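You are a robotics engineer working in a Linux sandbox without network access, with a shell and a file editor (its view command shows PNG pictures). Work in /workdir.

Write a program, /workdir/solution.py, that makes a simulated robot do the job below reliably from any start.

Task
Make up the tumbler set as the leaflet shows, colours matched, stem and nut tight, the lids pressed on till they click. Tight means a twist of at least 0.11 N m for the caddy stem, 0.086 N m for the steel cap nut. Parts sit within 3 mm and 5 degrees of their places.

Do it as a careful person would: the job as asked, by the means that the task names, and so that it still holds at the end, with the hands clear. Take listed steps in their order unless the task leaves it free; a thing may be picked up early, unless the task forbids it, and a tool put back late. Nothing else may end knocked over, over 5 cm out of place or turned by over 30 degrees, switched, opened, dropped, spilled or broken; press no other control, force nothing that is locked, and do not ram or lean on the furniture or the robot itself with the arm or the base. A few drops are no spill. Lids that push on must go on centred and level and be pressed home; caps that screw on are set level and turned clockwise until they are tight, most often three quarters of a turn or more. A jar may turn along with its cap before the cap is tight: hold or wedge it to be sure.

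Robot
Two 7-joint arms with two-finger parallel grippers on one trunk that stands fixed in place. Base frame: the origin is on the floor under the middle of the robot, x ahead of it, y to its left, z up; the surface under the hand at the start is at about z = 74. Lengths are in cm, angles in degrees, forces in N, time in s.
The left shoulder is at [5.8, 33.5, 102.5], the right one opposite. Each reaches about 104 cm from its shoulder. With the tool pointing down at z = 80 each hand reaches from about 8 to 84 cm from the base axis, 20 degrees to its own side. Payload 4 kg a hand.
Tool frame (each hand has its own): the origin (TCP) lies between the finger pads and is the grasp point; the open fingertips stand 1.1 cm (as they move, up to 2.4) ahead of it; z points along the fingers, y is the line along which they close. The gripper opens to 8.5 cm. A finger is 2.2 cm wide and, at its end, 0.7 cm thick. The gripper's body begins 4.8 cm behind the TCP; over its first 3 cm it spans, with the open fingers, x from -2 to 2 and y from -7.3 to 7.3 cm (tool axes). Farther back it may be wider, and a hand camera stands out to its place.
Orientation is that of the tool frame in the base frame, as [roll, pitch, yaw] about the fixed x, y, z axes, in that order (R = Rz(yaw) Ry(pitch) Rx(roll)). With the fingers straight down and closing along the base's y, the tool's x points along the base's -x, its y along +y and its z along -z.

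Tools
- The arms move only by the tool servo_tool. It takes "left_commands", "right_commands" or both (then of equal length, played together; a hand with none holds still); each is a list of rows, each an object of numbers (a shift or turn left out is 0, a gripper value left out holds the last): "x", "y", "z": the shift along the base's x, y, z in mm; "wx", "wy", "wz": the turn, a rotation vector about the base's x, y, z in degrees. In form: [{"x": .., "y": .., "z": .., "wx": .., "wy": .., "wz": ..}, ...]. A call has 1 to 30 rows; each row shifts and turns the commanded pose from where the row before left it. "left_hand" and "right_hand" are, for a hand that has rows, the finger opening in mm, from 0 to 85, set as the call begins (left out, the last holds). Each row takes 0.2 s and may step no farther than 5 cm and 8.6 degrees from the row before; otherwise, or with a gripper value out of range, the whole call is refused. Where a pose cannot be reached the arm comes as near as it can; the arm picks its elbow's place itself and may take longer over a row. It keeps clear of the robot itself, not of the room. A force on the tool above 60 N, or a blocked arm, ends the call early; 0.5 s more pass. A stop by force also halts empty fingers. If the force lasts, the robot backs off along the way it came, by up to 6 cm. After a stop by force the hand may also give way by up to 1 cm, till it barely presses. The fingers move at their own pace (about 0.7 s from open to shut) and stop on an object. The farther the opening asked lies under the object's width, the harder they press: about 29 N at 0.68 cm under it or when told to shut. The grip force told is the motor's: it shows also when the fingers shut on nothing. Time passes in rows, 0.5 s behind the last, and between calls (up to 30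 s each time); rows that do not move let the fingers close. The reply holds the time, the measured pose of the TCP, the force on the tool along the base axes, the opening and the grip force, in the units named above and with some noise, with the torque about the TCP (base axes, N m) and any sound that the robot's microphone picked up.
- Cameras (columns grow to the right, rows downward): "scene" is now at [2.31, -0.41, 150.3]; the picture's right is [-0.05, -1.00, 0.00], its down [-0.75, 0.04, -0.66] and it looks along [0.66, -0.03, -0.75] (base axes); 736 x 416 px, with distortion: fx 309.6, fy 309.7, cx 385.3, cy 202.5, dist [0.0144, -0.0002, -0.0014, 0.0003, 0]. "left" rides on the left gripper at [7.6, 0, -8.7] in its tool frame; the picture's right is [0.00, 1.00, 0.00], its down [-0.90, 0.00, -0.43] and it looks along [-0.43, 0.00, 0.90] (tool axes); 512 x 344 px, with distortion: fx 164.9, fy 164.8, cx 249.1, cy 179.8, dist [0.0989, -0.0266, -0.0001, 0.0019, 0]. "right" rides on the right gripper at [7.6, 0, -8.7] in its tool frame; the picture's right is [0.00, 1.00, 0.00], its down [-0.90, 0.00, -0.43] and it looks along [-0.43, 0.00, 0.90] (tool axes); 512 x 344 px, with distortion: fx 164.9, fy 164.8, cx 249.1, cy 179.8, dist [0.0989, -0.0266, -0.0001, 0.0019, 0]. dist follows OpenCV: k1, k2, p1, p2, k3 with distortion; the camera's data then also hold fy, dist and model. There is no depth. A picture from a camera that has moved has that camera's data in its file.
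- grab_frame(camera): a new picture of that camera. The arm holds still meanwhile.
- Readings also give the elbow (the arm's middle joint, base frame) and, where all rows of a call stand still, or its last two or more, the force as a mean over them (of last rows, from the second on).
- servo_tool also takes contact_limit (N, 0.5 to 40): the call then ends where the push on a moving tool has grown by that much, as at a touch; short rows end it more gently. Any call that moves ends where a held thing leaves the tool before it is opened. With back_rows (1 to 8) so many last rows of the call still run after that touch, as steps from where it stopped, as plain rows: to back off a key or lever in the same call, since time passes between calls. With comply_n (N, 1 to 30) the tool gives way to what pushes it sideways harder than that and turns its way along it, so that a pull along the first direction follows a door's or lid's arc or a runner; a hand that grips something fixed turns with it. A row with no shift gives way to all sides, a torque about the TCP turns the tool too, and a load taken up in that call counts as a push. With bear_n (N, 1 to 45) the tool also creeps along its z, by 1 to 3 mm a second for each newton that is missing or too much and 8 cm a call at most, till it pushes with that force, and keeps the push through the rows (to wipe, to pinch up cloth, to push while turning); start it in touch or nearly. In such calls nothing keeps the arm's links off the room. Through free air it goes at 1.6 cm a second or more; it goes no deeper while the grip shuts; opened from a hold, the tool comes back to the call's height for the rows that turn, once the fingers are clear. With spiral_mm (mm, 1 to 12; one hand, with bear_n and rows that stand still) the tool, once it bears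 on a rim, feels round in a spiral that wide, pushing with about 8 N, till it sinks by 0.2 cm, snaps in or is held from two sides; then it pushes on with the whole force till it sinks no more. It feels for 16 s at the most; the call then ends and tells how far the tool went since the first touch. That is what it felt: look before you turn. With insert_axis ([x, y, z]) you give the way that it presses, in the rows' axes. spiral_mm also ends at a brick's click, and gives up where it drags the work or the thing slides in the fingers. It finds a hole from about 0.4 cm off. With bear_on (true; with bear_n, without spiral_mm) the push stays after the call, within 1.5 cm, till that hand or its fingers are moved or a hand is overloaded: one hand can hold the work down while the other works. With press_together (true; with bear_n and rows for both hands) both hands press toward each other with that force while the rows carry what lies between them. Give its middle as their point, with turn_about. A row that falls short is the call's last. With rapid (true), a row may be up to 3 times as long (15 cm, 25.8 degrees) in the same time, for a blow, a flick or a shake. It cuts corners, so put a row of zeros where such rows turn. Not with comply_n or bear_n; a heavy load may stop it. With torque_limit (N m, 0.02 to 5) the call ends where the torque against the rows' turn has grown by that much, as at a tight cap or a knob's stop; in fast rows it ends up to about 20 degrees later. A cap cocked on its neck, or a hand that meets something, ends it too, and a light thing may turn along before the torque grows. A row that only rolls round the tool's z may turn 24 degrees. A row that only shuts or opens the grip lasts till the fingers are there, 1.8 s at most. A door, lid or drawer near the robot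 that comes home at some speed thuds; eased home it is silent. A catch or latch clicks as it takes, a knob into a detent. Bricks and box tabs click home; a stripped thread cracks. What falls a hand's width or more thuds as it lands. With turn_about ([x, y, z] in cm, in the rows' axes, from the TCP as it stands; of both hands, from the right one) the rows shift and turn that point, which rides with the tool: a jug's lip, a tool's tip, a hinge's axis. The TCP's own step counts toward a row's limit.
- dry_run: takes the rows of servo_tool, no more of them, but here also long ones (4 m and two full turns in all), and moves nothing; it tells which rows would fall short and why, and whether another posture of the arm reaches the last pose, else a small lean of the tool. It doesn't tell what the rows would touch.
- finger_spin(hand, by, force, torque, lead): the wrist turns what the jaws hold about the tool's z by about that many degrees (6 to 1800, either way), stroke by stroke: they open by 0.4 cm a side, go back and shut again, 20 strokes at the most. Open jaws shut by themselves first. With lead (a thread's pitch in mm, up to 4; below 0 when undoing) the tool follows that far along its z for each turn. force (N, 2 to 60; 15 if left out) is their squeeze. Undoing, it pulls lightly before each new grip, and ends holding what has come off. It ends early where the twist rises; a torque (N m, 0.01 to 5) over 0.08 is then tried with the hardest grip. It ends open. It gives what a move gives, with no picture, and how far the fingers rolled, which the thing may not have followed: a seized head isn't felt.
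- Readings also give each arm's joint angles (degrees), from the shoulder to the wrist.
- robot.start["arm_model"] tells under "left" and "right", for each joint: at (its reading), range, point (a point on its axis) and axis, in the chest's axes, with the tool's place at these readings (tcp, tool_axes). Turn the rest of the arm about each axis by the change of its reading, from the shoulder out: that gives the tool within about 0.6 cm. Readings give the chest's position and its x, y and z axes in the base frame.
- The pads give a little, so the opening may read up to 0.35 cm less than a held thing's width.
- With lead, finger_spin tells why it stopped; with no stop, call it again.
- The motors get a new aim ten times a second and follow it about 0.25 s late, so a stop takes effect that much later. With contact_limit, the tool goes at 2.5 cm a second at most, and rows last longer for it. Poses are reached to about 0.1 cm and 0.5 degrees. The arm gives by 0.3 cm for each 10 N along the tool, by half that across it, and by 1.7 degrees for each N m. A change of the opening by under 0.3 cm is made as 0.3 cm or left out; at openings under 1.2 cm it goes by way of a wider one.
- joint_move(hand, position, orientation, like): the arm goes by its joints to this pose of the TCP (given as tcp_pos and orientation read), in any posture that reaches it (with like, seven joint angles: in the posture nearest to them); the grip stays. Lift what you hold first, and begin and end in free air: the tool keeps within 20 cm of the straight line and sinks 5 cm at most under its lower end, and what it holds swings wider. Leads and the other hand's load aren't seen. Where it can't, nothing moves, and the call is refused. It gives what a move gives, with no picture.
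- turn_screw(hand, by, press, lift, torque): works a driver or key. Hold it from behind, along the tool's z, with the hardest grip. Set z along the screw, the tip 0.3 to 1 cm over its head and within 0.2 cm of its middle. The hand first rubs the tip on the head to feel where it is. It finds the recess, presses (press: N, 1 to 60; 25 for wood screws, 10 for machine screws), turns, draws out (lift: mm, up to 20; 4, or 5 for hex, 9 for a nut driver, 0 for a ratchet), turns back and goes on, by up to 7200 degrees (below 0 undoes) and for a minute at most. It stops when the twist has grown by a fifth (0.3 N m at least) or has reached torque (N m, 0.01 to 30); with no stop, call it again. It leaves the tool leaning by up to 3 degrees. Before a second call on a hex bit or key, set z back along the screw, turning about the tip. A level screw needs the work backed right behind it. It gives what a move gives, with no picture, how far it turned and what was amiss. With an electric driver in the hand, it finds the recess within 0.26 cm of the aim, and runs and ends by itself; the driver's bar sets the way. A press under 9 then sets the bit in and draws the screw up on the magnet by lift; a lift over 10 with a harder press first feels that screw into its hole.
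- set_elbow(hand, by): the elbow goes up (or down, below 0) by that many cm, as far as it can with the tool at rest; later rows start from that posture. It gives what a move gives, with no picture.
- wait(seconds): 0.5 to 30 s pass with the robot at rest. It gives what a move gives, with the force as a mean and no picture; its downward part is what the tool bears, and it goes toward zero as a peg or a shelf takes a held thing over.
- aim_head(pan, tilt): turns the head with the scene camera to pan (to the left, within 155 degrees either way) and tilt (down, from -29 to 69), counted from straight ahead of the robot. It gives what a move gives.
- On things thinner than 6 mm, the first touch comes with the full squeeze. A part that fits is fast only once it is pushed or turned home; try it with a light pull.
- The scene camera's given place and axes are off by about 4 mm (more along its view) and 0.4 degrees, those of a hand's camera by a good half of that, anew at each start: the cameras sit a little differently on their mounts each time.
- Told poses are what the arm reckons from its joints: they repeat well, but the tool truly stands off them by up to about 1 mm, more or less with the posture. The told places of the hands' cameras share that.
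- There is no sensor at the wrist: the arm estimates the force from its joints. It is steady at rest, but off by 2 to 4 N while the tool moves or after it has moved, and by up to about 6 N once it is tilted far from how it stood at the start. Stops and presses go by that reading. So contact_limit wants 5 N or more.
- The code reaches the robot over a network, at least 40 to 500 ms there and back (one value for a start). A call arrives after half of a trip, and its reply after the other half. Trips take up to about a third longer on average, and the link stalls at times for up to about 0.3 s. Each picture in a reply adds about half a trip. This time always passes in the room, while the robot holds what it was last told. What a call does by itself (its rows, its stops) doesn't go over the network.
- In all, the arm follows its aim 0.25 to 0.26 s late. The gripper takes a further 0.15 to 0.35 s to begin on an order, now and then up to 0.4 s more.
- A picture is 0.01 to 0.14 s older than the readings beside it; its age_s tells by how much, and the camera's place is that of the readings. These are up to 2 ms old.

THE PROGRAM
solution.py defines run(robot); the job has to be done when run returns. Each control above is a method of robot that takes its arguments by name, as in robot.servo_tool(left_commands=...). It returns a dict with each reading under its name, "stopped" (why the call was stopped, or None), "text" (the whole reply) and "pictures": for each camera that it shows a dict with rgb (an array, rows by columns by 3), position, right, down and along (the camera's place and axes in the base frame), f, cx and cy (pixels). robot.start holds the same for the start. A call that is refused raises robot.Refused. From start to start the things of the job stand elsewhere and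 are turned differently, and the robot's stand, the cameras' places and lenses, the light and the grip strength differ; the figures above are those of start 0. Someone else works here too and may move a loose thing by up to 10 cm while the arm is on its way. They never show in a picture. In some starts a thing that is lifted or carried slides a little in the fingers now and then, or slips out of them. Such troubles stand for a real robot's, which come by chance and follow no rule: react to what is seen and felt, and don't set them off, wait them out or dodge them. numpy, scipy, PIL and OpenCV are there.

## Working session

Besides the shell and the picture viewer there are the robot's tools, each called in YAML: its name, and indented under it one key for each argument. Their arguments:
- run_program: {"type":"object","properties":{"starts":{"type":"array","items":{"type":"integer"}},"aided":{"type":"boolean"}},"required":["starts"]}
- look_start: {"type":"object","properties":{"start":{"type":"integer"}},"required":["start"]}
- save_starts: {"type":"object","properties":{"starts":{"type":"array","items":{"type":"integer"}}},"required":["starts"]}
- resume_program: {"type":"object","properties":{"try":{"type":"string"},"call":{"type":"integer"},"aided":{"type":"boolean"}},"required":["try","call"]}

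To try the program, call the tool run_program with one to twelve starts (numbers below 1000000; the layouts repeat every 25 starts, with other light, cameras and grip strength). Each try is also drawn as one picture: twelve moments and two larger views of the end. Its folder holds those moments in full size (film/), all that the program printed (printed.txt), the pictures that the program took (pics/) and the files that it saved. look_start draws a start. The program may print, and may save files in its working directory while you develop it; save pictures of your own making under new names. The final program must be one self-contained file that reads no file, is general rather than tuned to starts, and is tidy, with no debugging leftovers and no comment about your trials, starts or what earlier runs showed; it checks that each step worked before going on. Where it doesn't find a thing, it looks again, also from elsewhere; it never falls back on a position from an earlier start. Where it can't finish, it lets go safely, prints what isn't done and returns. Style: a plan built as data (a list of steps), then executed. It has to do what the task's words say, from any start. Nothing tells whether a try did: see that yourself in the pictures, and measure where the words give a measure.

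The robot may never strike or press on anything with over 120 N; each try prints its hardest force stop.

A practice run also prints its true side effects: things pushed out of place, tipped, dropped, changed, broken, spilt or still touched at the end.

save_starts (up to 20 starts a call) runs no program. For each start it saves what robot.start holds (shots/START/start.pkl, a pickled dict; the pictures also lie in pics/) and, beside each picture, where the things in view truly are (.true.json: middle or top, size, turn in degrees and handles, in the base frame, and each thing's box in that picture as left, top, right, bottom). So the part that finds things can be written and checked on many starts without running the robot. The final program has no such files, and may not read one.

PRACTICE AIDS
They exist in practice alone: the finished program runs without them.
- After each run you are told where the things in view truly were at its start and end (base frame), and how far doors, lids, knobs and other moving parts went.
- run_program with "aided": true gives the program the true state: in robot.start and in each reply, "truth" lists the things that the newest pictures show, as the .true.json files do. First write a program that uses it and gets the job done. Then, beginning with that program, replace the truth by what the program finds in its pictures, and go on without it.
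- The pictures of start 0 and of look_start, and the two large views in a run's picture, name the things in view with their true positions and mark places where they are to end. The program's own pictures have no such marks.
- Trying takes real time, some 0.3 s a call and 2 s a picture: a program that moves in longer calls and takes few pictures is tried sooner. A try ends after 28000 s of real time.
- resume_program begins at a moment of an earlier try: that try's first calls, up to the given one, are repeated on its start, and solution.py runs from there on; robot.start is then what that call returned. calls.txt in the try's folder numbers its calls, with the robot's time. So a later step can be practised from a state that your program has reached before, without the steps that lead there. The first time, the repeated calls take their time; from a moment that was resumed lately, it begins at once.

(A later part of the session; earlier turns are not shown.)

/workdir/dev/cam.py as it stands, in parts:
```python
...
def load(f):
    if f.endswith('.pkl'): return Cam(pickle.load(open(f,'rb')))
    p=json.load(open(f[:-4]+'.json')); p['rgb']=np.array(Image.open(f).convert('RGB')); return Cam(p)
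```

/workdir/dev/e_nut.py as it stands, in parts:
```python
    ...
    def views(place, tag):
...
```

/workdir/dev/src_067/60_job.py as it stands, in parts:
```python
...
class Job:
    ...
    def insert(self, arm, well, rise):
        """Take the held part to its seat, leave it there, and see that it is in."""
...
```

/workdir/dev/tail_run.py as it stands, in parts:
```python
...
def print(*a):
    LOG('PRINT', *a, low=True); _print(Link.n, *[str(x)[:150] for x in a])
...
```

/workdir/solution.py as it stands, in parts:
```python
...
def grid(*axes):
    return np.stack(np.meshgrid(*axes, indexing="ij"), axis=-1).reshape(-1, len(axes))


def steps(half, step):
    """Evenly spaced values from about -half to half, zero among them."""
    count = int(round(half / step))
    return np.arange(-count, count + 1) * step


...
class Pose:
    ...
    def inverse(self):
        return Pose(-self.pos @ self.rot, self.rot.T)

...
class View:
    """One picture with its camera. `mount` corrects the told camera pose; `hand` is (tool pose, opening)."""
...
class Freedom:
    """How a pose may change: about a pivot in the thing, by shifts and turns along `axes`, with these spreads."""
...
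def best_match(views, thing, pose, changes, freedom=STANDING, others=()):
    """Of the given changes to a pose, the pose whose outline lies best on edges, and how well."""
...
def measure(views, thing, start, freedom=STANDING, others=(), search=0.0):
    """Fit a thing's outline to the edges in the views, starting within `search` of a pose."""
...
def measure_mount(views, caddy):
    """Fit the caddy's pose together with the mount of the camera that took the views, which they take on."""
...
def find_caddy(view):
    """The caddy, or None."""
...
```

```bash
cd /workdir; ls dev | tr '\n' ' '; grep -n "class Caddy" -A75 src/10_head.py; cat runs/067_start85/pics/010_right.json
```

```text
apart.pkl base0.py bench_straw.sh br2.sh brief.sh build.sh cam.py ck.py e1.py e10.py e11.py e12.py e13.py e14.py e15.py e16.py e17.py e18.py e19.py e2.py e20.py e21.py e22.py e23.py e24.py e3.py e4.py e5.py e6.py e7.py e8.py e9.py e_cast.py e_drop.py e_drop2.py e_first.py e_flip.py e_giveup.py e_nut.py e_slid.py e_slip.py e_slip2.py ed.py endm.py ex.py fake.py kin.py lg.sh lib.py lint.py m.png m2.png m_right2.npy meas.py mm.py mont.py plan_all.sh pm.py show.py sol_034.py solution_049.py solution_final.py solution_final_067.py src_034 src_035 src_036 src_038 src_039 src_040 src_043 src_044 src_046 src_047 src_049 src_049pre src_052 src_058 src_060 src_063 src_067 src_v1 st.sh straw_fits.pkl straw_new.py t_aims.py t_any.py t_apart.py t_apart_data.py t_bal.py t_cal.py t_cal2.py t_cams.py t_case.py t_chart.py t_ends.py t_ends2.py t_ends3.py t_fallen.py t_identify.py t_load.py t_load2.py t_load3.py t_load4.py t_nut.py t_nut_data.py t_plan.py t_postures.py t_route.py t_scene.py t_seat.py t_shape.py t_sight.py t_slips.py t_stem.py t_straw.py t_straw_data.py t_straw_one.py t_straw_show.py t_straw_take.py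 t_study.py t_study2.py t_survey.py tail_exp.py tail_run.py truths.py truths.txt 299:class Caddy:
300-    """The wooden base and the parts that are fitted to it; its pose has the origin in the middle of its top."""
301-    pose: Pose
302-    colours: tuple = ()
303-    parts: list = field(default_factory=list)
304-    missed: bool = False
305-    colour = "wood"
306-
307-    @property
308-    def bands(self):
309-        rings = [Band(colour, self.pose.place(well + 2.85 * ring(24)), 0.0)
310-                 for colour, well in zip(self.colours, WELLS)]
311-        return rings + [Band("wood", self.pose.place(square_outline([CADDY_HALF] * 2, 0.5)), CADDY_TOP - TABLE)]
312-
313-    def move_to(self, pose):
314-        change = pose @ self.pose.inverse()
315-        for part in self.parts:
316-            part.pose = change @ part.pose
317-        self.pose = pose
318-
319-    def outline(self, eye):
320-        spokes = ring(48)
321-        points = [well + RING_RADIUS * spokes for well in WELLS]
322-        tangents = [np.cross(UP, spokes)] * len(WELLS)
323-        seats = [(part, self.pose.inverse() @ part.pose) for part in self.parts]
324-        for part, seat in seats:
325-            if part.kind in SNUG:
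326-                own_points, own_tangents = part.outline(seat.local(eye))
327-                points.append(seat.place(own_points))
328-                tangents.append(own_tangents @ seat.rot.T)
329-        points, tangents = np.concatenate(points), np.concatenate(tangents)
330-        hidden = self.blocks(points, eye, -0.07)
331-        for part, seat in seats:
332-            hidden |= part.blocks(seat.local(points), seat.local(eye), -0.07 if part.kind in SNUG else 0.15)
333-        return points[~hidden], tangents[~hidden]
334-
335-    def hulls(self, margin):
336-        sides = np.linspace(-1, 1, 5) * (CADDY_HALF + margin)
337-        return [self.pose.place(grid(sides, sides, [TABLE - CADDY_TOP, 0]))]
338-
339-    def skin(self):
340-        return self.pose.place([UP * STUD_HEIGHT])
341-
342-    @staticmethod
343-    def blocks(points, eye, margin):
344-        """Which of the points (in the caddy's frame) lie under its top as seen from the eye."""
345-        crossing = points + (eye - points) * (-points[:, 2] / (eye[2] - points[:, 2]))[:, None]
346-        return (points[:, 2] < margin) & (abs(crossing[:, :2]).max(axis=1) < CADDY_HALF + margin)
347-
348-
349-@dataclass
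350-class Band:
351-    """A narrow strip of one colour along some points, with a depth under them: a rim, an edge or a ring."""
352-    colour: str
353-    points: np.ndarray
354-    depth: float
355-
356-    def hulls(self, margin):
357-        sides = [-0.3 - margin, 0.3 + margin]
358-        return self.points[:, None] + grid(sides, sides, [-self.depth, 0])
359-
360-
361-def square_outline(half, step):
362-    """Points along the sides of a rectangle with these half lengths."""
363-    along_x, along_y = np.arange(-half[0], half[0], step), np.arange(-half[1], half[1], step)
364-    return np.concatenate([grid(along_x, [-half[1], half[1]], [0]), grid([-half[0], half[0]], along_y, [0])])
365-
366-
{"position": [56.83, -1.65, 96.25], "right": [0.001, 1.0, -0.0027], "down": [0.8626, 0.0005, 0.5058], "along": [0.5058, -0.0029, -0.8626], "f": 164.9, "cx": 249.1, "cy": 179.8, "fy": 164.8, "dist": [0.0989, -0.0266, -0.0001, 0.0019, 0], "model": "radial", "age_s": 0.05}
```

```bash
cd /workdir; cat dev/t_cal2.py; echo ------; cat dev/t_aims.py | head -40; echo -----; cat dev/pm.py; ls runs/067_start85; cat runs/067_start85/pics/006_scene.json; grep -n "def look" -A14 src/30_arm.py; grep -n "self.seat" src/30_arm.py
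```

```text
import sys; sys.path.insert(0,'/workdir/dev')
from lib import *
run,last='035_start7',45
fs=[f for f in sorted(glob.glob(f'runs/{run}/v*.pkl')) if int(f[-7:-4])<=last][-4:]
vs=[saved(f) for f in fs]; caddy=vs[0][1]['bench'].caddy; views=[v for v,_ in vs]
near, loose = steps(2.0, 0.15), Freedom((2, 2, 0.4, 0.4, 0.4, 10))
shifts = grid(near, near, [0], [0], [0], steps(3, 1)); ims=[]
for view in views:
    st,sc=best_match([view], caddy, caddy.pose, shifts); f=measure([view],caddy,st,loose)
    print(st.pos-caddy.pose.pos,sc,f.pose.pos-caddy.pose.pos,f.pose.tilt,f.support)
    ims.append(draw(view,[(caddy,f.pose,[])],2,(60,0,450,260)))
sheet(ims,'/tmp/a.png',2)
print({k:v for k,v in vs[0][1]['pic'].items() if k!='rgb'})
------
import json,glob,numpy as np,os,collections,sys
C=collections.Counter(); rows=[]
for d in sorted(sum([glob.glob(f'/workdir/runs/{r}_start*') for r in sys.argv[1:]],[])):
    fs=sorted([f for f in glob.glob(d+'/pics/*.json') if 'true' not in f], key=lambda f:int(os.path.basename(f).split('_')[0]))
    P=[(os.path.basename(f)[:-5],json.load(open(f))) for f in fs]
    i=len(P)//2
    while i<len(P):
        n,p=P[i]; j=i+1
        while j<len(P) and np.linalg.norm(np.subtract(P[j][1]['position'],p['position']))<1.3: j+=1
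        if 'scene' not in n and 103<p['position'][2]<109 and j<len(P) and np.linalg.norm(np.subtract(P[j][1]['position'],p['position'])[:2])<1.5 and p['position'][2]-P[j][1]['position'][2]>7:
            C[j-i]+=1
            az=round(np.degrees(np.arctan2(p['along'][1],p['along'][0])))
            rows.append((j-i,os.path.basename(d),n,np.round(p['position']).astype(int).tolist(),az,round(p['along'][2],2)))
        i=j
print(sorted(C.items()))
for r in sorted(rows,reverse=True):
    if r[0]>2: print(r)
-----
import sys, cv2, numpy as np, glob
run=sys.argv[1]; t=[]
for n in sys.argv[2:]:
    f=glob.glob(f'/workdir/runs/{run}/pics/{int(n):03d}_*.png')[0]
    im=cv2.resize(cv2.imread(f),(512,344)); cv2.putText(im,f.split('/')[-1][:-4],(5,18),0,0.6,(0,255,255),2); t.append(im)
while len(t)%3: t.append(0*t[0])
cv2.imwrite('/tmp/m.png',np.vstack([np.hstack(t[i:i+3]) for i in range(0,len(t),3)]))
calls.txt
film
film.png
pics
printed.txt
solution.py
{"position": [2.26, -0.37, 150.23], "right": [-0.0462, -0.9989, 0.0], "down": [-0.7544, 0.0349, -0.6555], "along": [0.6548, -0.0303, -0.7552], "f": 309.1, "cx": 385.3, "cy": 202.5, "fy": 309.2, "dist": [0.0144, -0.0002, -0.0014, 0.0003, 0], "model": "radial", "age_s": 0.023}315:    def look(self):
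316-        view = View(self.link.picture(self.side), self.mount, balance=self.balance)
317-        view.hand = (view.told @ self.seat.inverse(), self.width)
318-        if self.load:
319-            self.load.pose = view.hand[0] @ self.hold
320-        return view
176:        self.seat = self.pose.inverse() @ View(link.robot.start["pictures"][side]).told
317:        view.hand = (view.told @ self.seat.inverse(), self.width)
```

```bash
cd /workdir; cat > dev/t_cal3.py <<'E'
import sys,json,glob,os,importlib.util,numpy as np,cv2
spec=importlib.util.spec_from_file_location('sol',os.environ.get('SOL','/workdir/solution.py')); S=importlib.util.module_from_spec(spec); sys.modules['sol']=S; spec.loader.exec_module(S)
globals().update({k:v for k,v in vars(S).items() if not k.startswith('__')})
def pic(f):
    p=json.load(open(f)); p['rgb']=cv2.imread(f[:-5]+'.png')[...,::-1].copy(); return p
def listing(d):
    return sorted([f for f in glob.glob(d+'/pics/*.json') if 'true' not in f], key=lambda f:int(os.path.basename(f).split('_')[0]))
SEAT=Pose(np.array([7.6,0,-8.7]),np.array([[0,1,0],[-0.9,0,-0.43],[-0.43,0,0.9]]).T/np.array([1,np.hypot(.9,.43),np.hypot(.9,.43)]))
def hand_view(f,mount=None):
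    v=View(pic(f),mount); v.hand=(v.told@SEAT.inverse(),8.5); return v
def first(d):
    fs=listing(d)[3:]
    i=next(i for i,f in enumerate(fs) if 'scene' in f)
    return fs[i],fs[i+1:i+5]
if __name__=='__main__':
    for d in sys.argv[1:]:
        sc,hs=first('runs/'+d)
        caddy=find_caddy(View(pic(sc))); views=[hand_view(f) for f in hs]
        print(d,'scene',caddy.pose.pos.round(2),round(caddy.pose.yaw,1))
        for view in views:
            pose=caddy.pose
            for shift, step, lift, swing in ((2.4, 0.2, steps(1.2, 0.3), [0]), (0.4, 0.1, steps(0.4, 0.2), steps(3, 1))):
                near = steps(shift, step)
                pose,s = best_match([view], caddy, pose, grid(near, near, lift, [0], [0], swing))
                print('   ',pose.pos.round(2),round(pose.yaw,1),round(s,2),end='')
            f=measure([view], caddy, pose, Freedom((2, 2, 0.5, 0.5, 0.5, 10)))
            print('  ->',f.pose.pos.round(2),round(f.pose.yaw,1),round(f.pose.tilt,1),round(f.support,2),f.points)
        f=measure_mount(views,caddy); m=views[0].told.inverse()@views[0].pose
        print('  mount',f.pose.pos.round(2),round(f.pose.yaw,1),round(f.support,2),m.pos.round(2))
E
export OMP_NUM_THREADS=1; python dev/t_cal3.py 067_start85 067_start80 067_start84 067_start86; head -40 runs/067_start80/calls.txt | tr '\n' ';'; ls runs/067_start80/pics | grep png | head -30 | tr '\n' ' '
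```

```text
067_start85 scene [66.86 -0.74 76.2 ] -3.9
    [66.26 -1.34 76.5 ] -3.9 0.58    [66.36 -1.24 76.5 ] -2.9 0.62  -> [66.37 -1.29 76.39] -2.7 0.2 1.0 192
    [67.26 -1.14 75.6 ] -3.9 0.52    [67.16 -1.24 75.6 ] -2.9 0.55  -> [67.14 -1.19 75.63] -2.9 0.1 0.49 191
    [66.66 -1.74 75.3 ] -3.9 0.55    [66.76 -1.84 75.1 ] -2.9 0.56  -> [66.71 -1.78 75.21] -2.9 0.0 0.49 192
    [66.06 -1.74 75.  ] -3.9 0.54    [66.06 -1.74 75.  ] -2.9 0.55  -> [66.08 -1.68 75.08] -3.1 0.1 0.43 185
  mount [66.31 -1.21 76.19] -2.9 0.44 [-0.12  0.02 -1.1 ]
067_start80 scene [67.12 -2.14 76.2 ] -5.3
    [66.52 -1.94 75.9 ] -5.3 0.56    [66.42 -1.84 75.9 ] -4.3 0.61  -> [66.46 -1.82 75.82] -4.6 0.1 1.0 192
    [68.32 -0.74 76.2 ] -5.3 0.34    [68.52 -0.84 76.  ] -6.3 0.39  -> [68.51 -0.84 76.02] -6.7 0.1 0.54 183
    [68.12 -0.94 75.9 ] -5.3 0.33    [68.22 -1.04 75.9 ] -6.3 0.38  -> [68.17 -1.09 75.88] -6.9 0.2 0.55 192
    [67.92 -0.94 75.9 ] -5.3 0.32    [67.92 -1.04 75.9 ] -7.3 0.35  -> [67.9  -0.98 75.81] -6.9 0.1 0.52 188
  mount [67.36 -1.95 76.21] -4.5 0.35 [-0.18  0.72  0.11]
067_start84 scene [65.21 -1.18 76.2 ] 1.7
    [66.61 -1.58 76.5 ] 1.7 0.62    [66.51 -1.58 76.5 ] 1.7 0.64  -> [66.53 -1.63 76.46] 1.3 0.1 1.0 192
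    [66.41 -1.58 76.2 ] 1.7 0.61    [66.51 -1.58 76.2 ] 0.7 0.62  -> [66.42 -1.61 76.27] 1.3 0.1 1.0 184
    [66.61 -1.18 76.5 ] 1.7 0.6    [66.61 -1.28 76.5 ] 1.7 0.62  -> [66.63 -1.27 76.42] 1.3 0.1 1.0 184
    [67.01 -1.18 76.5 ] 1.7 0.62    [66.91 -1.18 76.5 ] 1.7 0.64  -> [66.94 -1.21 76.48] 1.3 0.1 1.0 185
  mount [66.88 -1.54 76.17] 1.6 1.0 [-0.    0.21  0.44]
067_start86 scene [ 6.818e+01 -5.000e-02  7.620e+01] -0.6
    [ 6.758e+01 -5.000e-02  7.650e+01] -0.6 0.58    [ 6.758e+01 -5.000e-02  7.670e+01] -0.6 0.59  -> [ 6.760e+01 -6.000e-02  7.654e+01] -0.2 0.2 1.0 192
    [ 6.738e+01 -5.000e-02  7.650e+01] -0.6 0.59    [ 6.748e+01 -5.000e-02  7.650e+01] -0.6 0.62  -> [67.46 -0.   76.53] -0.4 0.2 1.0 186
    [ 6.758e+01 -5.000e-02  7.650e+01] -0.6 0.6    [6.758e+01 5.000e-02 7.670e+01] -0.6 0.6  -> [6.759e+01 3.000e-02 7.656e+01] -0.3 0.2 1.0 192
    [ 6.758e+01 -5.000e-02  7.650e+01] -0.6 0.6    [ 6.758e+01 -5.000e-02  7.650e+01] -0.6 0.61  -> [ 6.764e+01 -4.000e-02  7.656e+01] -0.2 0.1 0.99 186
  mount [ 6.762e+01 -3.000e-02  7.624e+01] -0.1 1.0 [-0.1  -0.12  0.31]
1 2.6 s set_elbow;2 5.7 s servo_tool;3 8.1 s set_elbow;4 11.3 s servo_tool;5 11.7 s grab_frame;6 17.6 s servo_tool;7 19.3 s servo_tool;8 19.6 s grab_frame;9 21.9 s servo_tool;10 23.5 s servo_tool;11 23.9 s grab_frame;12 26.9 s servo_tool;13 28.6 s servo_tool;14 28.9 s grab_frame;15 31.7 s servo_tool;16 33.4 s servo_tool;17 33.8 s grab_frame;18 40.0 s servo_tool;19 40.4 s grab_frame;20 46.3 s servo_tool;21 48.0 s servo_tool;22 48.4 s grab_frame;23 50.6 s servo_tool;24 52.3 s servo_tool;25 52.7 s grab_frame;26 55.7 s servo_tool;27 57.4 s servo_tool;28 57.7 s grab_frame;29 60.5 s servo_tool;30 62.2 s servo_tool;31 62.5 s grab_frame;32 67.7 s servo_tool;33 69.5 s servo_tool;34 69.9 s grab_frame;35 73.9 s servo_tool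;36 78.7 s servo_tool;37 80.4 s servo_tool;38 80.8 s grab_frame;39 83.0 s servo_tool;40 84.9 s set_elbow;000_left.png 000_right.png 000_scene.png 007_scene.png 011_right.png 015_right.png 019_right.png 022_right.png 026_scene.png 030_right.png 034_right.png 038_right.png 041_right.png 046_right.png 052_left.png 057_left.png 061_left.png 064_left.png 070_left.png 077_right.png 084_right.png 090_right.png 097_right.png 102_right.png 110_right.png 112_right.png 115_right.png 123_right.png 131_right.png 133_right.png 
```

```bash
cd /workdir; export OMP_NUM_THREADS=1; cat > /tmp/c1.py <<'E'
import sys; sys.path.insert(0,'/workdir/dev')
from t_cal3 import *
import time
sc,hs=first('runs/067_start85')
caddy=find_caddy(View(pic(sc))); views=[hand_view(f) for f in hs]
for view in views:
    t=time.time()
    for lift in steps(1.2,0.3):
        near=steps(2.4,0.2)
        pose,s=best_match([view],caddy,caddy.pose,grid(near,near,[lift],[0],[0],[0]))
        near=steps(0.4,0.1)
        p2,s2=best_match([view],caddy,pose,grid(near,near,steps(0.4,0.2),[0],[0],steps(3,1)))
        f=measure([view], caddy, p2, Freedom((2, 2, 0.5, 0.5, 0.5, 10)))
        print(round(lift,1),pose.pos.round(2),round(s,3),p2.pos.round(2),round(s2,3),f.pose.pos.round(2),round(f.support,2))
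    print(time.time()-t)
E
python /tmp/c1.py; ls -d runs/*_start* | wc -l; for d in runs/*_start*; do [ -f $d/pics/000_scene.json ] && echo $d; done | wc -l; df -h /workdir | tail -1
```

```text
-1.2 [67.06 -1.34 75.  ] 0.567 [67.06 -1.24 74.8 ] 0.584 [67.07 -1.24 74.77] 0.51
-0.9 [66.86 -1.34 75.3 ] 0.541 [67.06 -1.24 74.9 ] 0.58 [67.07 -1.24 74.79] 0.51
-0.6 [66.66 -1.54 75.6 ] 0.521 [66.56 -1.24 76.  ] 0.56 [66.37 -1.29 76.39] 1.0
-0.3 [66.66 -1.14 75.9 ] 0.521 [66.46 -1.24 76.3 ] 0.616 [66.37 -1.29 76.39] 1.0
0.0 [66.46 -1.34 76.2 ] 0.567 [66.36 -1.24 76.4 ] 0.625 [66.37 -1.29 76.39] 1.0
0.3 [66.26 -1.34 76.5 ] 0.583 [66.36 -1.24 76.5 ] 0.623 [66.37 -1.29 76.39] 1.0
0.6 [66.26 -1.34 76.8 ] 0.556 [66.36 -1.24 76.4 ] 0.625 [66.37 -1.29 76.39] 1.0
0.9 [66.06 -1.34 77.1 ] 0.495 [66.26 -1.24 76.7 ] 0.609 [66.37 -1.29 76.4 ] 1.0
1.2 [66.06 -1.74 77.4 ] 0.448 [66.16 -1.34 77.  ] 0.544 [66.36 -1.29 76.4 ] 1.0
0.876213550567627
-1.2 [68.26 -1.34 75.  ] 0.421 [67.86 -1.24 75.4 ] 0.475 [67.87 -1.24 75.43] 0.45
-0.9 [67.66 -1.14 75.3 ] 0.468 [67.26 -1.24 75.5 ] 0.534 [67.17 -1.22 75.6 ] 0.46
-0.6 [67.26 -1.14 75.6 ] 0.522 [67.16 -1.24 75.6 ] 0.554 [67.14 -1.19 75.63] 0.49
-0.3 [67.06 -1.14 75.9 ] 0.522 [67.16 -1.24 75.7 ] 0.554 [67.14 -1.19 75.66] 0.48
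0.0 [66.46 -1.34 76.2 ] 0.503 [66.26 -1.24 76.4 ] 0.608 [66.25 -1.24 76.37] 1.0
0.3 [66.06 -1.34 76.5 ] 0.518 [66.26 -1.24 76.3 ] 0.6 [66.25 -1.24 76.37] 1.0
0.6 [65.86 -1.74 76.8 ] 0.419 [66.26 -1.34 76.4 ] 0.572 [66.25 -1.24 76.37] 1.0
0.9 [64.86 -1.54 77.1 ] 0.402 [65.16 -1.24 76.9 ] 0.414 [65.1  -1.27 76.93] 0.4
1.2 [65.06 -1.14 77.4 ] 0.394 [64.96 -1.24 77.  ] 0.407 [65.04 -1.27 76.94] 0.39
0.8456628322601318
-1.2 [66.66 -1.94 75.  ] 0.52 [66.76 -1.74 75.2 ] 0.559 [66.73 -1.75 75.21] 0.47
-0.9 [66.66 -1.74 75.3 ] 0.553 [66.76 -1.84 75.1 ] 0.557 [66.71 -1.78 75.21] 0.49
-0.6 [66.66 -1.54 75.6 ] 0.51 [66.76 -1.74 75.2 ] 0.559 [66.73 -1.75 75.21] 0.47
-0.3 [66.26 -1.34 75.9 ] 0.488 [66.26 -1.24 76.3 ] 0.605 [66.23 -1.27 76.36] 1.0
0.0 [66.26 -1.34 76.2 ] 0.541 [66.26 -1.24 76.4 ] 0.613 [66.23 -1.27 76.36] 1.0
0.3 [66.26 -1.14 76.5 ] 0.512 [66.26 -1.24 76.3 ] 0.605 [66.23 -1.27 76.36] 1.0
0.6 [66.06 -1.14 76.8 ] 0.448 [66.26 -1.24 76.4 ] 0.613 [66.23 -1.27 76.36] 1.0
0.9 [65.66 -1.14 77.1 ] 0.404 [66.06 -1.14 76.7 ] 0.525 [66.23 -1.27 76.36] 1.0
1.2 [65.26 -1.14 77.4 ] 0.385 [65.56 -0.84 77.  ] 0.415 [65.72 -0.91 76.69] 0.44
0.8907051086425781
-1.2 [66.06 -1.74 75.  ] 0.541 [66.06 -1.74 75.  ] 0.548 [66.08 -1.68 75.08] 0.43
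-0.9 [66.06 -1.54 75.3 ] 0.535 [66.06 -1.74 75.1 ] 0.552 [66.08 -1.68 75.09] 0.43
-0.6 [66.06 -1.54 75.6 ] 0.503 [66.06 -1.64 75.2 ] 0.547 [66.08 -1.67 75.13] 0.44
-0.3 [66.26 -1.14 75.9 ] 0.49 [66.16 -1.24 76.3 ] 0.611 [66.19 -1.2  76.34] 1.0
0.0 [66.26 -1.14 76.2 ] 0.498 [66.16 -1.14 76.4 ] 0.608 [66.19 -1.2  76.34] 1.0
0.3 [66.26 -1.14 76.5 ] 0.539 [66.16 -1.24 76.3 ] 0.612 [66.19 -1.2  76.34] 1.0
0.6 [66.06 -1.14 76.8 ] 0.451 [66.16 -1.14 76.4 ] 0.608 [66.19 -1.2  76.34] 1.0
0.9 [66.06 -1.14 77.1 ] 0.393 [66.16 -1.14 76.7 ] 0.539 [66.19 -1.2  76.34] 1.0
1.2 [65.86 -1.14 77.4 ] 0.369 [66.16 -1.34 77.  ] 0.417 [66.21 -1.42 76.86] 0.34
0.837005615234375
229
204
/dev/vda        252G   21G   61G  25% /
```

```bash
cd /workdir; cat src/70_plan.py; cat dev/ed.py; grep -n "def recover" -A62 src/60_job.py; sed -n 13,30p src/40_room.py;  sed -n 80,132p src/40_room.py
```

```text
# ----------------------------------------------------------------------------------------------
# The plan
# ----------------------------------------------------------------------------------------------

@dataclass(frozen=True)
class Step:
    aim: str
    action: object
    arguments: tuple = ()


WELL_NAMES = ("far left", "far right", "near right", "near left")
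TRIES = 6


def make_plan():
    plan = [Step("find the kit and draw the caddy near", Job.get_bearings),
            Step("set the stem on its stud", Job.fit, ("stem",)),
            Step("screw the stem tight", Job.screw_down, ("stem",)),
            Step("slide the grip on", Job.fit, ("grip",)),
            Step("set the cap nut on", Job.fit, ("nut",)),
            Step("screw the cap nut tight", Job.screw_down, ("nut",))]
    for kind in ("boot", "tumbler", "lid", "straw"):
        for well, name in enumerate(WELL_NAMES):
            plan.append(Step(f"put the {name} {kind} in", Job.fit, (kind, well)))
            if kind == "lid":
                plan.append(Step(f"press the {name} lid till it clicks", Job.press_lid, (well,)))
    return plan + [Step("take the hands away", Job.withdraw)]


def carry_out(job, step):
    """Try a step until it works; returns whether it did."""
    setback = None
    for _ in range(TRIES):
        try:
            if setback:
                job.recover(setback)
            step.action(job, *step.arguments)
            return True
        except Trouble as trouble:
            setback = trouble
            print(f"{step.aim}: {trouble}")
    return False


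def run(robot):
    job, (*work, finish) = Job(robot), make_plan()
    undone = list(dropwhile(lambda step: carry_out(job, step), work))
    job.bench.caddy.missed = False  # the hands can be taken away without it
    if not carry_out(job, finish):
        undone.append(finish)
    print("Not done: " + "; ".join(step.aim for step in undone) if undone else "The tumbler set is made up.")
def sub(f, a, b):
    s=open(f).read(); assert s.count(a)==1, (f, a, s.count(a)); open(f,'w').write(s.replace(a,b))
def between(f, a, b, new):
    s=open(f).read(); i=s.index(a); j=s.index(b,i) if b else len(s); open(f,'w').write(s[:i]+new+s[j:])
H,V,A,R,B,J,P=['/workdir/src/'+n+'.py' for n in ('10_head','20_vision','30_arm','40_room','50_bench','60_job','70_plan')]
1002:    def recover(self, trouble):
1003-        """Get ready to try a step again; if a hand was held up, things are not where they were thought to be."""
1004-        self.back_off()
1005-        if self.bench.caddy.missed:
1006-            self.find_caddy_again()
1007-        if isinstance(trouble, Blocked) and all(arm.mount for arm in self.arms):
1008-            for arm in self.arms:
1009-                self.look_over(arm)
1010-
1011-    def withdraw(self):
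1012-        """Let go, set down whatever a hand still carries, and take both hands aside."""
1013-        self.back_off()
1014-        for arm in self.arms:
1015-            if arm.load:
1016-                self.put_down(arm)
1017-        for arm in self.arms:
1018-            self.park(arm)
class Room:
    """What a hand has to keep clear of: points on the things that stand about, and the surfaces under them."""

    def __init__(self, things, trays, caddy):
        self.things, self.trays, self.caddy = things, trays, caddy
        rims = [tray.place(square_outline(TRAY_HALF, 0.8)) for tray in trays]
        self.points = np.concatenate([thing.skin() for thing in things] + rims + [LEAFLET])

    def floor(self, places, margin=0.3):
        """The height of the surface under each place, with the caddy taken to be wider by a margin."""
        heights = floor_at(places, self.trays)
        if self.caddy.pose:
            local = self.caddy.pose.local(places)
            heights[abs(local[:, :2]).max(axis=1) < CADDY_HALF + margin] = CADDY_TOP
            heights[flat(abs(local) - WELLS[0]) < WELL_RADIUS - 0.3] = CADDY_TOP - WELL_DEPTH
        return heights

    def bedded(self, shape, middle, azimuth):
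                & held[:, :9].any(axis=1) & (held[:, 8:].any(axis=1) | (axes[:, 2] > 0.98)))

    def gap(self, hand, stance):
        """How far a hand, with what it holds, would be from everything."""
        gaps = self.hand_gap(stance, hand.width)
        return min(*gaps, self.part_gap(replace(hand.load, pose=stance.pose @ hand.hold)) if hand.load else 3.0)

    def in_sight(self, points, eye):
        """The share of the points that nothing hides from the eye."""
        return 1 - np.mean(np.any([thing.blocks(thing.pose.local(points), thing.pose.local(eye), 0.0)
                                   for thing in self.things], axis=0))

    def route(self, hand, start, goal):
        """The corners of a free way between two stances, or None.

        An empty hand likes to travel high; a loaded one keeps low and over the table, where a fall does least harm. The
        berth widens away from the ends; more slowly, if a load is not to be got out of a narrow place otherwise.
        """
        chain = hand.chain
        swing = chain.outward * (chain.roll(start) - chain.roll(goal))
        ends = (start, replace(goal, azimuth=start.azimuth + swing + wrap(goal.azimuth - start.azimuth - swing)))
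        gaps = [self.gap(hand, end) for end in ends]
        least_ease = min(0.0, chain.ease(start) - 0.1)
        nearest = min(TABLE_FRONT + 3.5, start.pos[0] - 0.5, goal.pos[0] - 0.5) if hand.load else 35.0

        def free(stance):
            apart = [np.linalg.norm((stance.values - end.values) * STANCE_METRIC) for end in ends]
            berth = min(WIDE_BERTH, *(gap - 0.2 + widening * way for gap, way in zip(gaps, apart)))
            return (stance.pos[0] > nearest and chain.ease(stance) > least_ease
                    and (abs(chain.roll(stance)) < 168 or apart[0] < 1.5) and self.gap(hand, stance) > berth)

        def burden(stance):
            strain = 1 + 0.2 * max(2 - chain.ease(stance), 0)
            if hand.load:
                return strain + 0.04 * (stance.pos[2] - TABLE) + 0.15 * max(TABLE_FRONT + 9 - stance.pos[0], 0)
            return strain + 0.15 * max(92 - stance.pos[2], 0)

        def passable(first, second):
            return all(map(free, middle_first(stances[first].line_to(stances[second], 1.2))))

        for count, spread, widening in ((250, 8, 0.08), (900, 14, 0.08), (500, 8, 0.015)):
            if widening < 0.08 and not (hand.load and gaps[0] < 1.5):
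                break
            stances = list(ends) + [stance for stance in waypoints(*ends, count, spread) if free(stance)]
            places = np.array([stance.values for stance in stances]) * STANCE_METRIC
            burdens = np.array([burden(stance) for stance in stances])
            lengths = np.linalg.norm(places - places[:, None], axis=2)
            order = cheapest_way(lengths * (burdens + burdens[:, None]) / 2 + 2, passable)
            if order:
                return [stances[index] for index in order]
        return None
```

```bash
cd /workdir; sed -n 325,420p src/60_job.py; grep -n "def picture" -A12 src/30_arm.py; grep -n "aim_head" src/*.py; grep -n "head pan" -r start0 | head -2; python - <<'E'
import pickle,glob
for f in sorted(glob.glob('shots/*/start.pkl'))[:200:8]:
    s=pickle.load(open(f,'rb')); print(f,[ (k,s[k]) for k in s if 'head' in k])
E
```

```text
        """Views of the table: from above where a part was last seen or the caddy, over each side, and from the head."""
        place = self.bench.caddy.pose.pos if part.last_seen is None else part.last_seen
        yield self.look_down(self.arm_for(place), place[1])
        for arm in self.arms:
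            yield self.look_over(arm)
        yield self.scene_view()

    def viewpoints(self, arm, place, azimuth, height):
        """Easy stances, about so high above a place, from which a hand sees it from about an azimuth; the best first.

        The lower the hand, the more it leans, so as to see things from the side.
        """
        stances = [Stance.aimed(place, (height + more) / math.cos(math.radians(lean)), azimuth + swing, lean)
                   for more, swing, lean in grid([0, 5, 10], steps(30, 15), steps(30, 15))]
        stances = [stance for stance in stances if arm.chain.ease(stance) > 1.5 and abs(arm.chain.roll(stance)) < 145]
        found = reaches(self.bench.room(), arm, stances, OPEN, 0, place)
        slant = 15 if height > 7 else 30
        found.sort(key=lambda entry: entry[1].pos[2] / 15 + abs(entry[1].lean - slant) / 80 - entry[0])
        return [stance for _, stance in found]

    def look_round(self, place, height):
        """The arm that best gets round a place, and its views from up to three sides."""
        def sides_for(arm):
            sides = (self.viewpoints(arm, place, 180 + side * arm.chain.outward, height) for side in (0, 120, -120))
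            return list(filter(None, sides))

        arm, sides = max(((arm, sides_for(arm)) for arm in self.arms),
                         key=lambda entry: len(entry[1]) - flat(entry[0].chain.shoulder - place) / 200)
        views = []
        for choices in sides:
            if self.way(arm, choices, 0):
                self.go(arm, choices)
                if arm.width < OPEN - 0.3:
                    arm.jaws(OPEN)
                views.append(arm.look())
        return arm, views

    def tell_ends(self, arm, part, views):
        """Make sure which end of a cup is open, if need be by looking along it, and put its pose right."""
        others = self.bench.things(part)
        for along in sorted((part.pose.axis, -part.pose.axis), key=lambda along: along[0]):
            if abs(top_is_open(views, part, others)) < 0.05:
                choices = self.viewpoints(arm, part.middle + along * part.shape.height / 2, bearing_of(along), 6)
                if choices:
                    self.go(arm, choices)
                    views.append(arm.look())
        LOG("   ends", round(top_is_open(views, part, others), 2), len(views), low=True)
        if top_is_open(views, part, others) < 0:
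            part.pose = measure_anyhow(views, part, [part.flipped], others).pose

    def study(self, part, place):
        """Measure the part at a place from several sides, however it lies; returns whether it is there."""
        guess, height, views = Pose(place), part.shape.height + 3, []
        for _ in range(2):
            arm, more = self.look_round(place, max(height, 6 if part.kind == "nut" else 8))
            views += more
            if not views:
                return False
            fit = self.bench.measure_fallen(views, part, place, guess)
            found = replace(part, pose=fit.pose)
            LOG("study", part.name, place, found.middle, fit.pose.axis, round(fit.support, 2), fit.points, len(views), low=True)
            if not fit.good or flat(found.middle - place) < 3.5 and part.kind != "straw":
                break
            guess, place = fit.pose, np.r_[found.middle[:2], place[2]]
            height = found.skin()[:, 2].max() + 4 - place[2]
        if not (fit.good and (fit.support > 0.55 or part.elusive) and self.bench.room().admits(found, views)):
            return False
        part.pose, part.studied = fit.pose, True
        if part.kind in CUPS:
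            self.tell_ends(arm, part, views)
        elif part.kind == "grip" and fit.pose.tilt > 90:
            part.pose = part.flipped
        return True

    def find(self, part, seat=None):
        """Look for a part that has no pose: on its seat if it was last seen over that, then wherever its colour shows.

        The nut may have stayed anywhere on the grip. It shows badly on its thread, but is felt there when gripped.
        """
        bench, tried = self.bench, []
        if seat is not None and part.last_seen is not None and part.last_seen[2] > seat[2]:
            apart = flat(part.last_seen - seat)
            if apart < (4 if part.kind == "nut" else 2) and self.study(part, seat):
                return
            if apart < 2 and part.kind == "nut":
                part.pose = Pose(seat + UP * FITTINGS[part.kind].proud)
                return
        for view in self.lookouts(part):
            bench.note_moves(view)
            for place in bench.likely_places(view, part):
                if part.pose is None and all(flat(place - other) > 3 for other in tried):
                    tried.append(place)
                    self.study(part, place)
            if part.pose:
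                return
        part.elusive = True
165:    def picture(self, camera):
166-        return self.call("grab_frame", camera=camera)["pictures"][camera]
167-
168-
169-class Arm:
170-    """One arm with its gripper and camera."""
171-
172-    def __init__(self, link, side):
173-        self.link, self.side = link, side
174-        self.chain = Chain(link.robot.start, side)
175-        self.aim = self.pose
176-        self.seat = self.pose.inverse() @ View(link.robot.start["pictures"][side]).told
177-        self.mount = self.balance = self.load = self.hold = self.held_width = None
shots/0/start.pkl [('head pan, tilt', [-3.0, 48.5])]
shots/1005/start.pkl [('head pan, tilt', [-6.0, 48.8])]
shots/1013/start.pkl [('head pan, tilt', [2.1, 49.2])]
shots/1021/start.pkl [('head pan, tilt', [4.3, 49.0])]
shots/1029/start.pkl [('head pan, tilt', [5.2, 51.1])]
shots/1037/start.pkl [('head pan, tilt', [-0.8, 47.3])]
shots/1045/start.pkl [('head pan, tilt', [-3.4, 48.7])]
shots/1053/start.pkl [('head pan, tilt', [5.5, 49.3])]
shots/1061/start.pkl [('head pan, tilt', [-13.3, 46.7])]
shots/1069/start.pkl [('head pan, tilt', [-1.8, 48.3])]
shots/1077/start.pkl [('head pan, tilt', [0.8, 44.5])]
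shots/1085/start.pkl [('head pan, tilt', [-3.7, 49.3])]
shots/1093/start.pkl [('head pan, tilt', [-4.4, 47.6])]
shots/12/start.pkl [('head pan, tilt', [1.4, 48.8])]
shots/2/start.pkl [('head pan, tilt', [-5.9, 48.2])]
shots/5/start.pkl [('head pan, tilt', [0.1, 48.2])]
```

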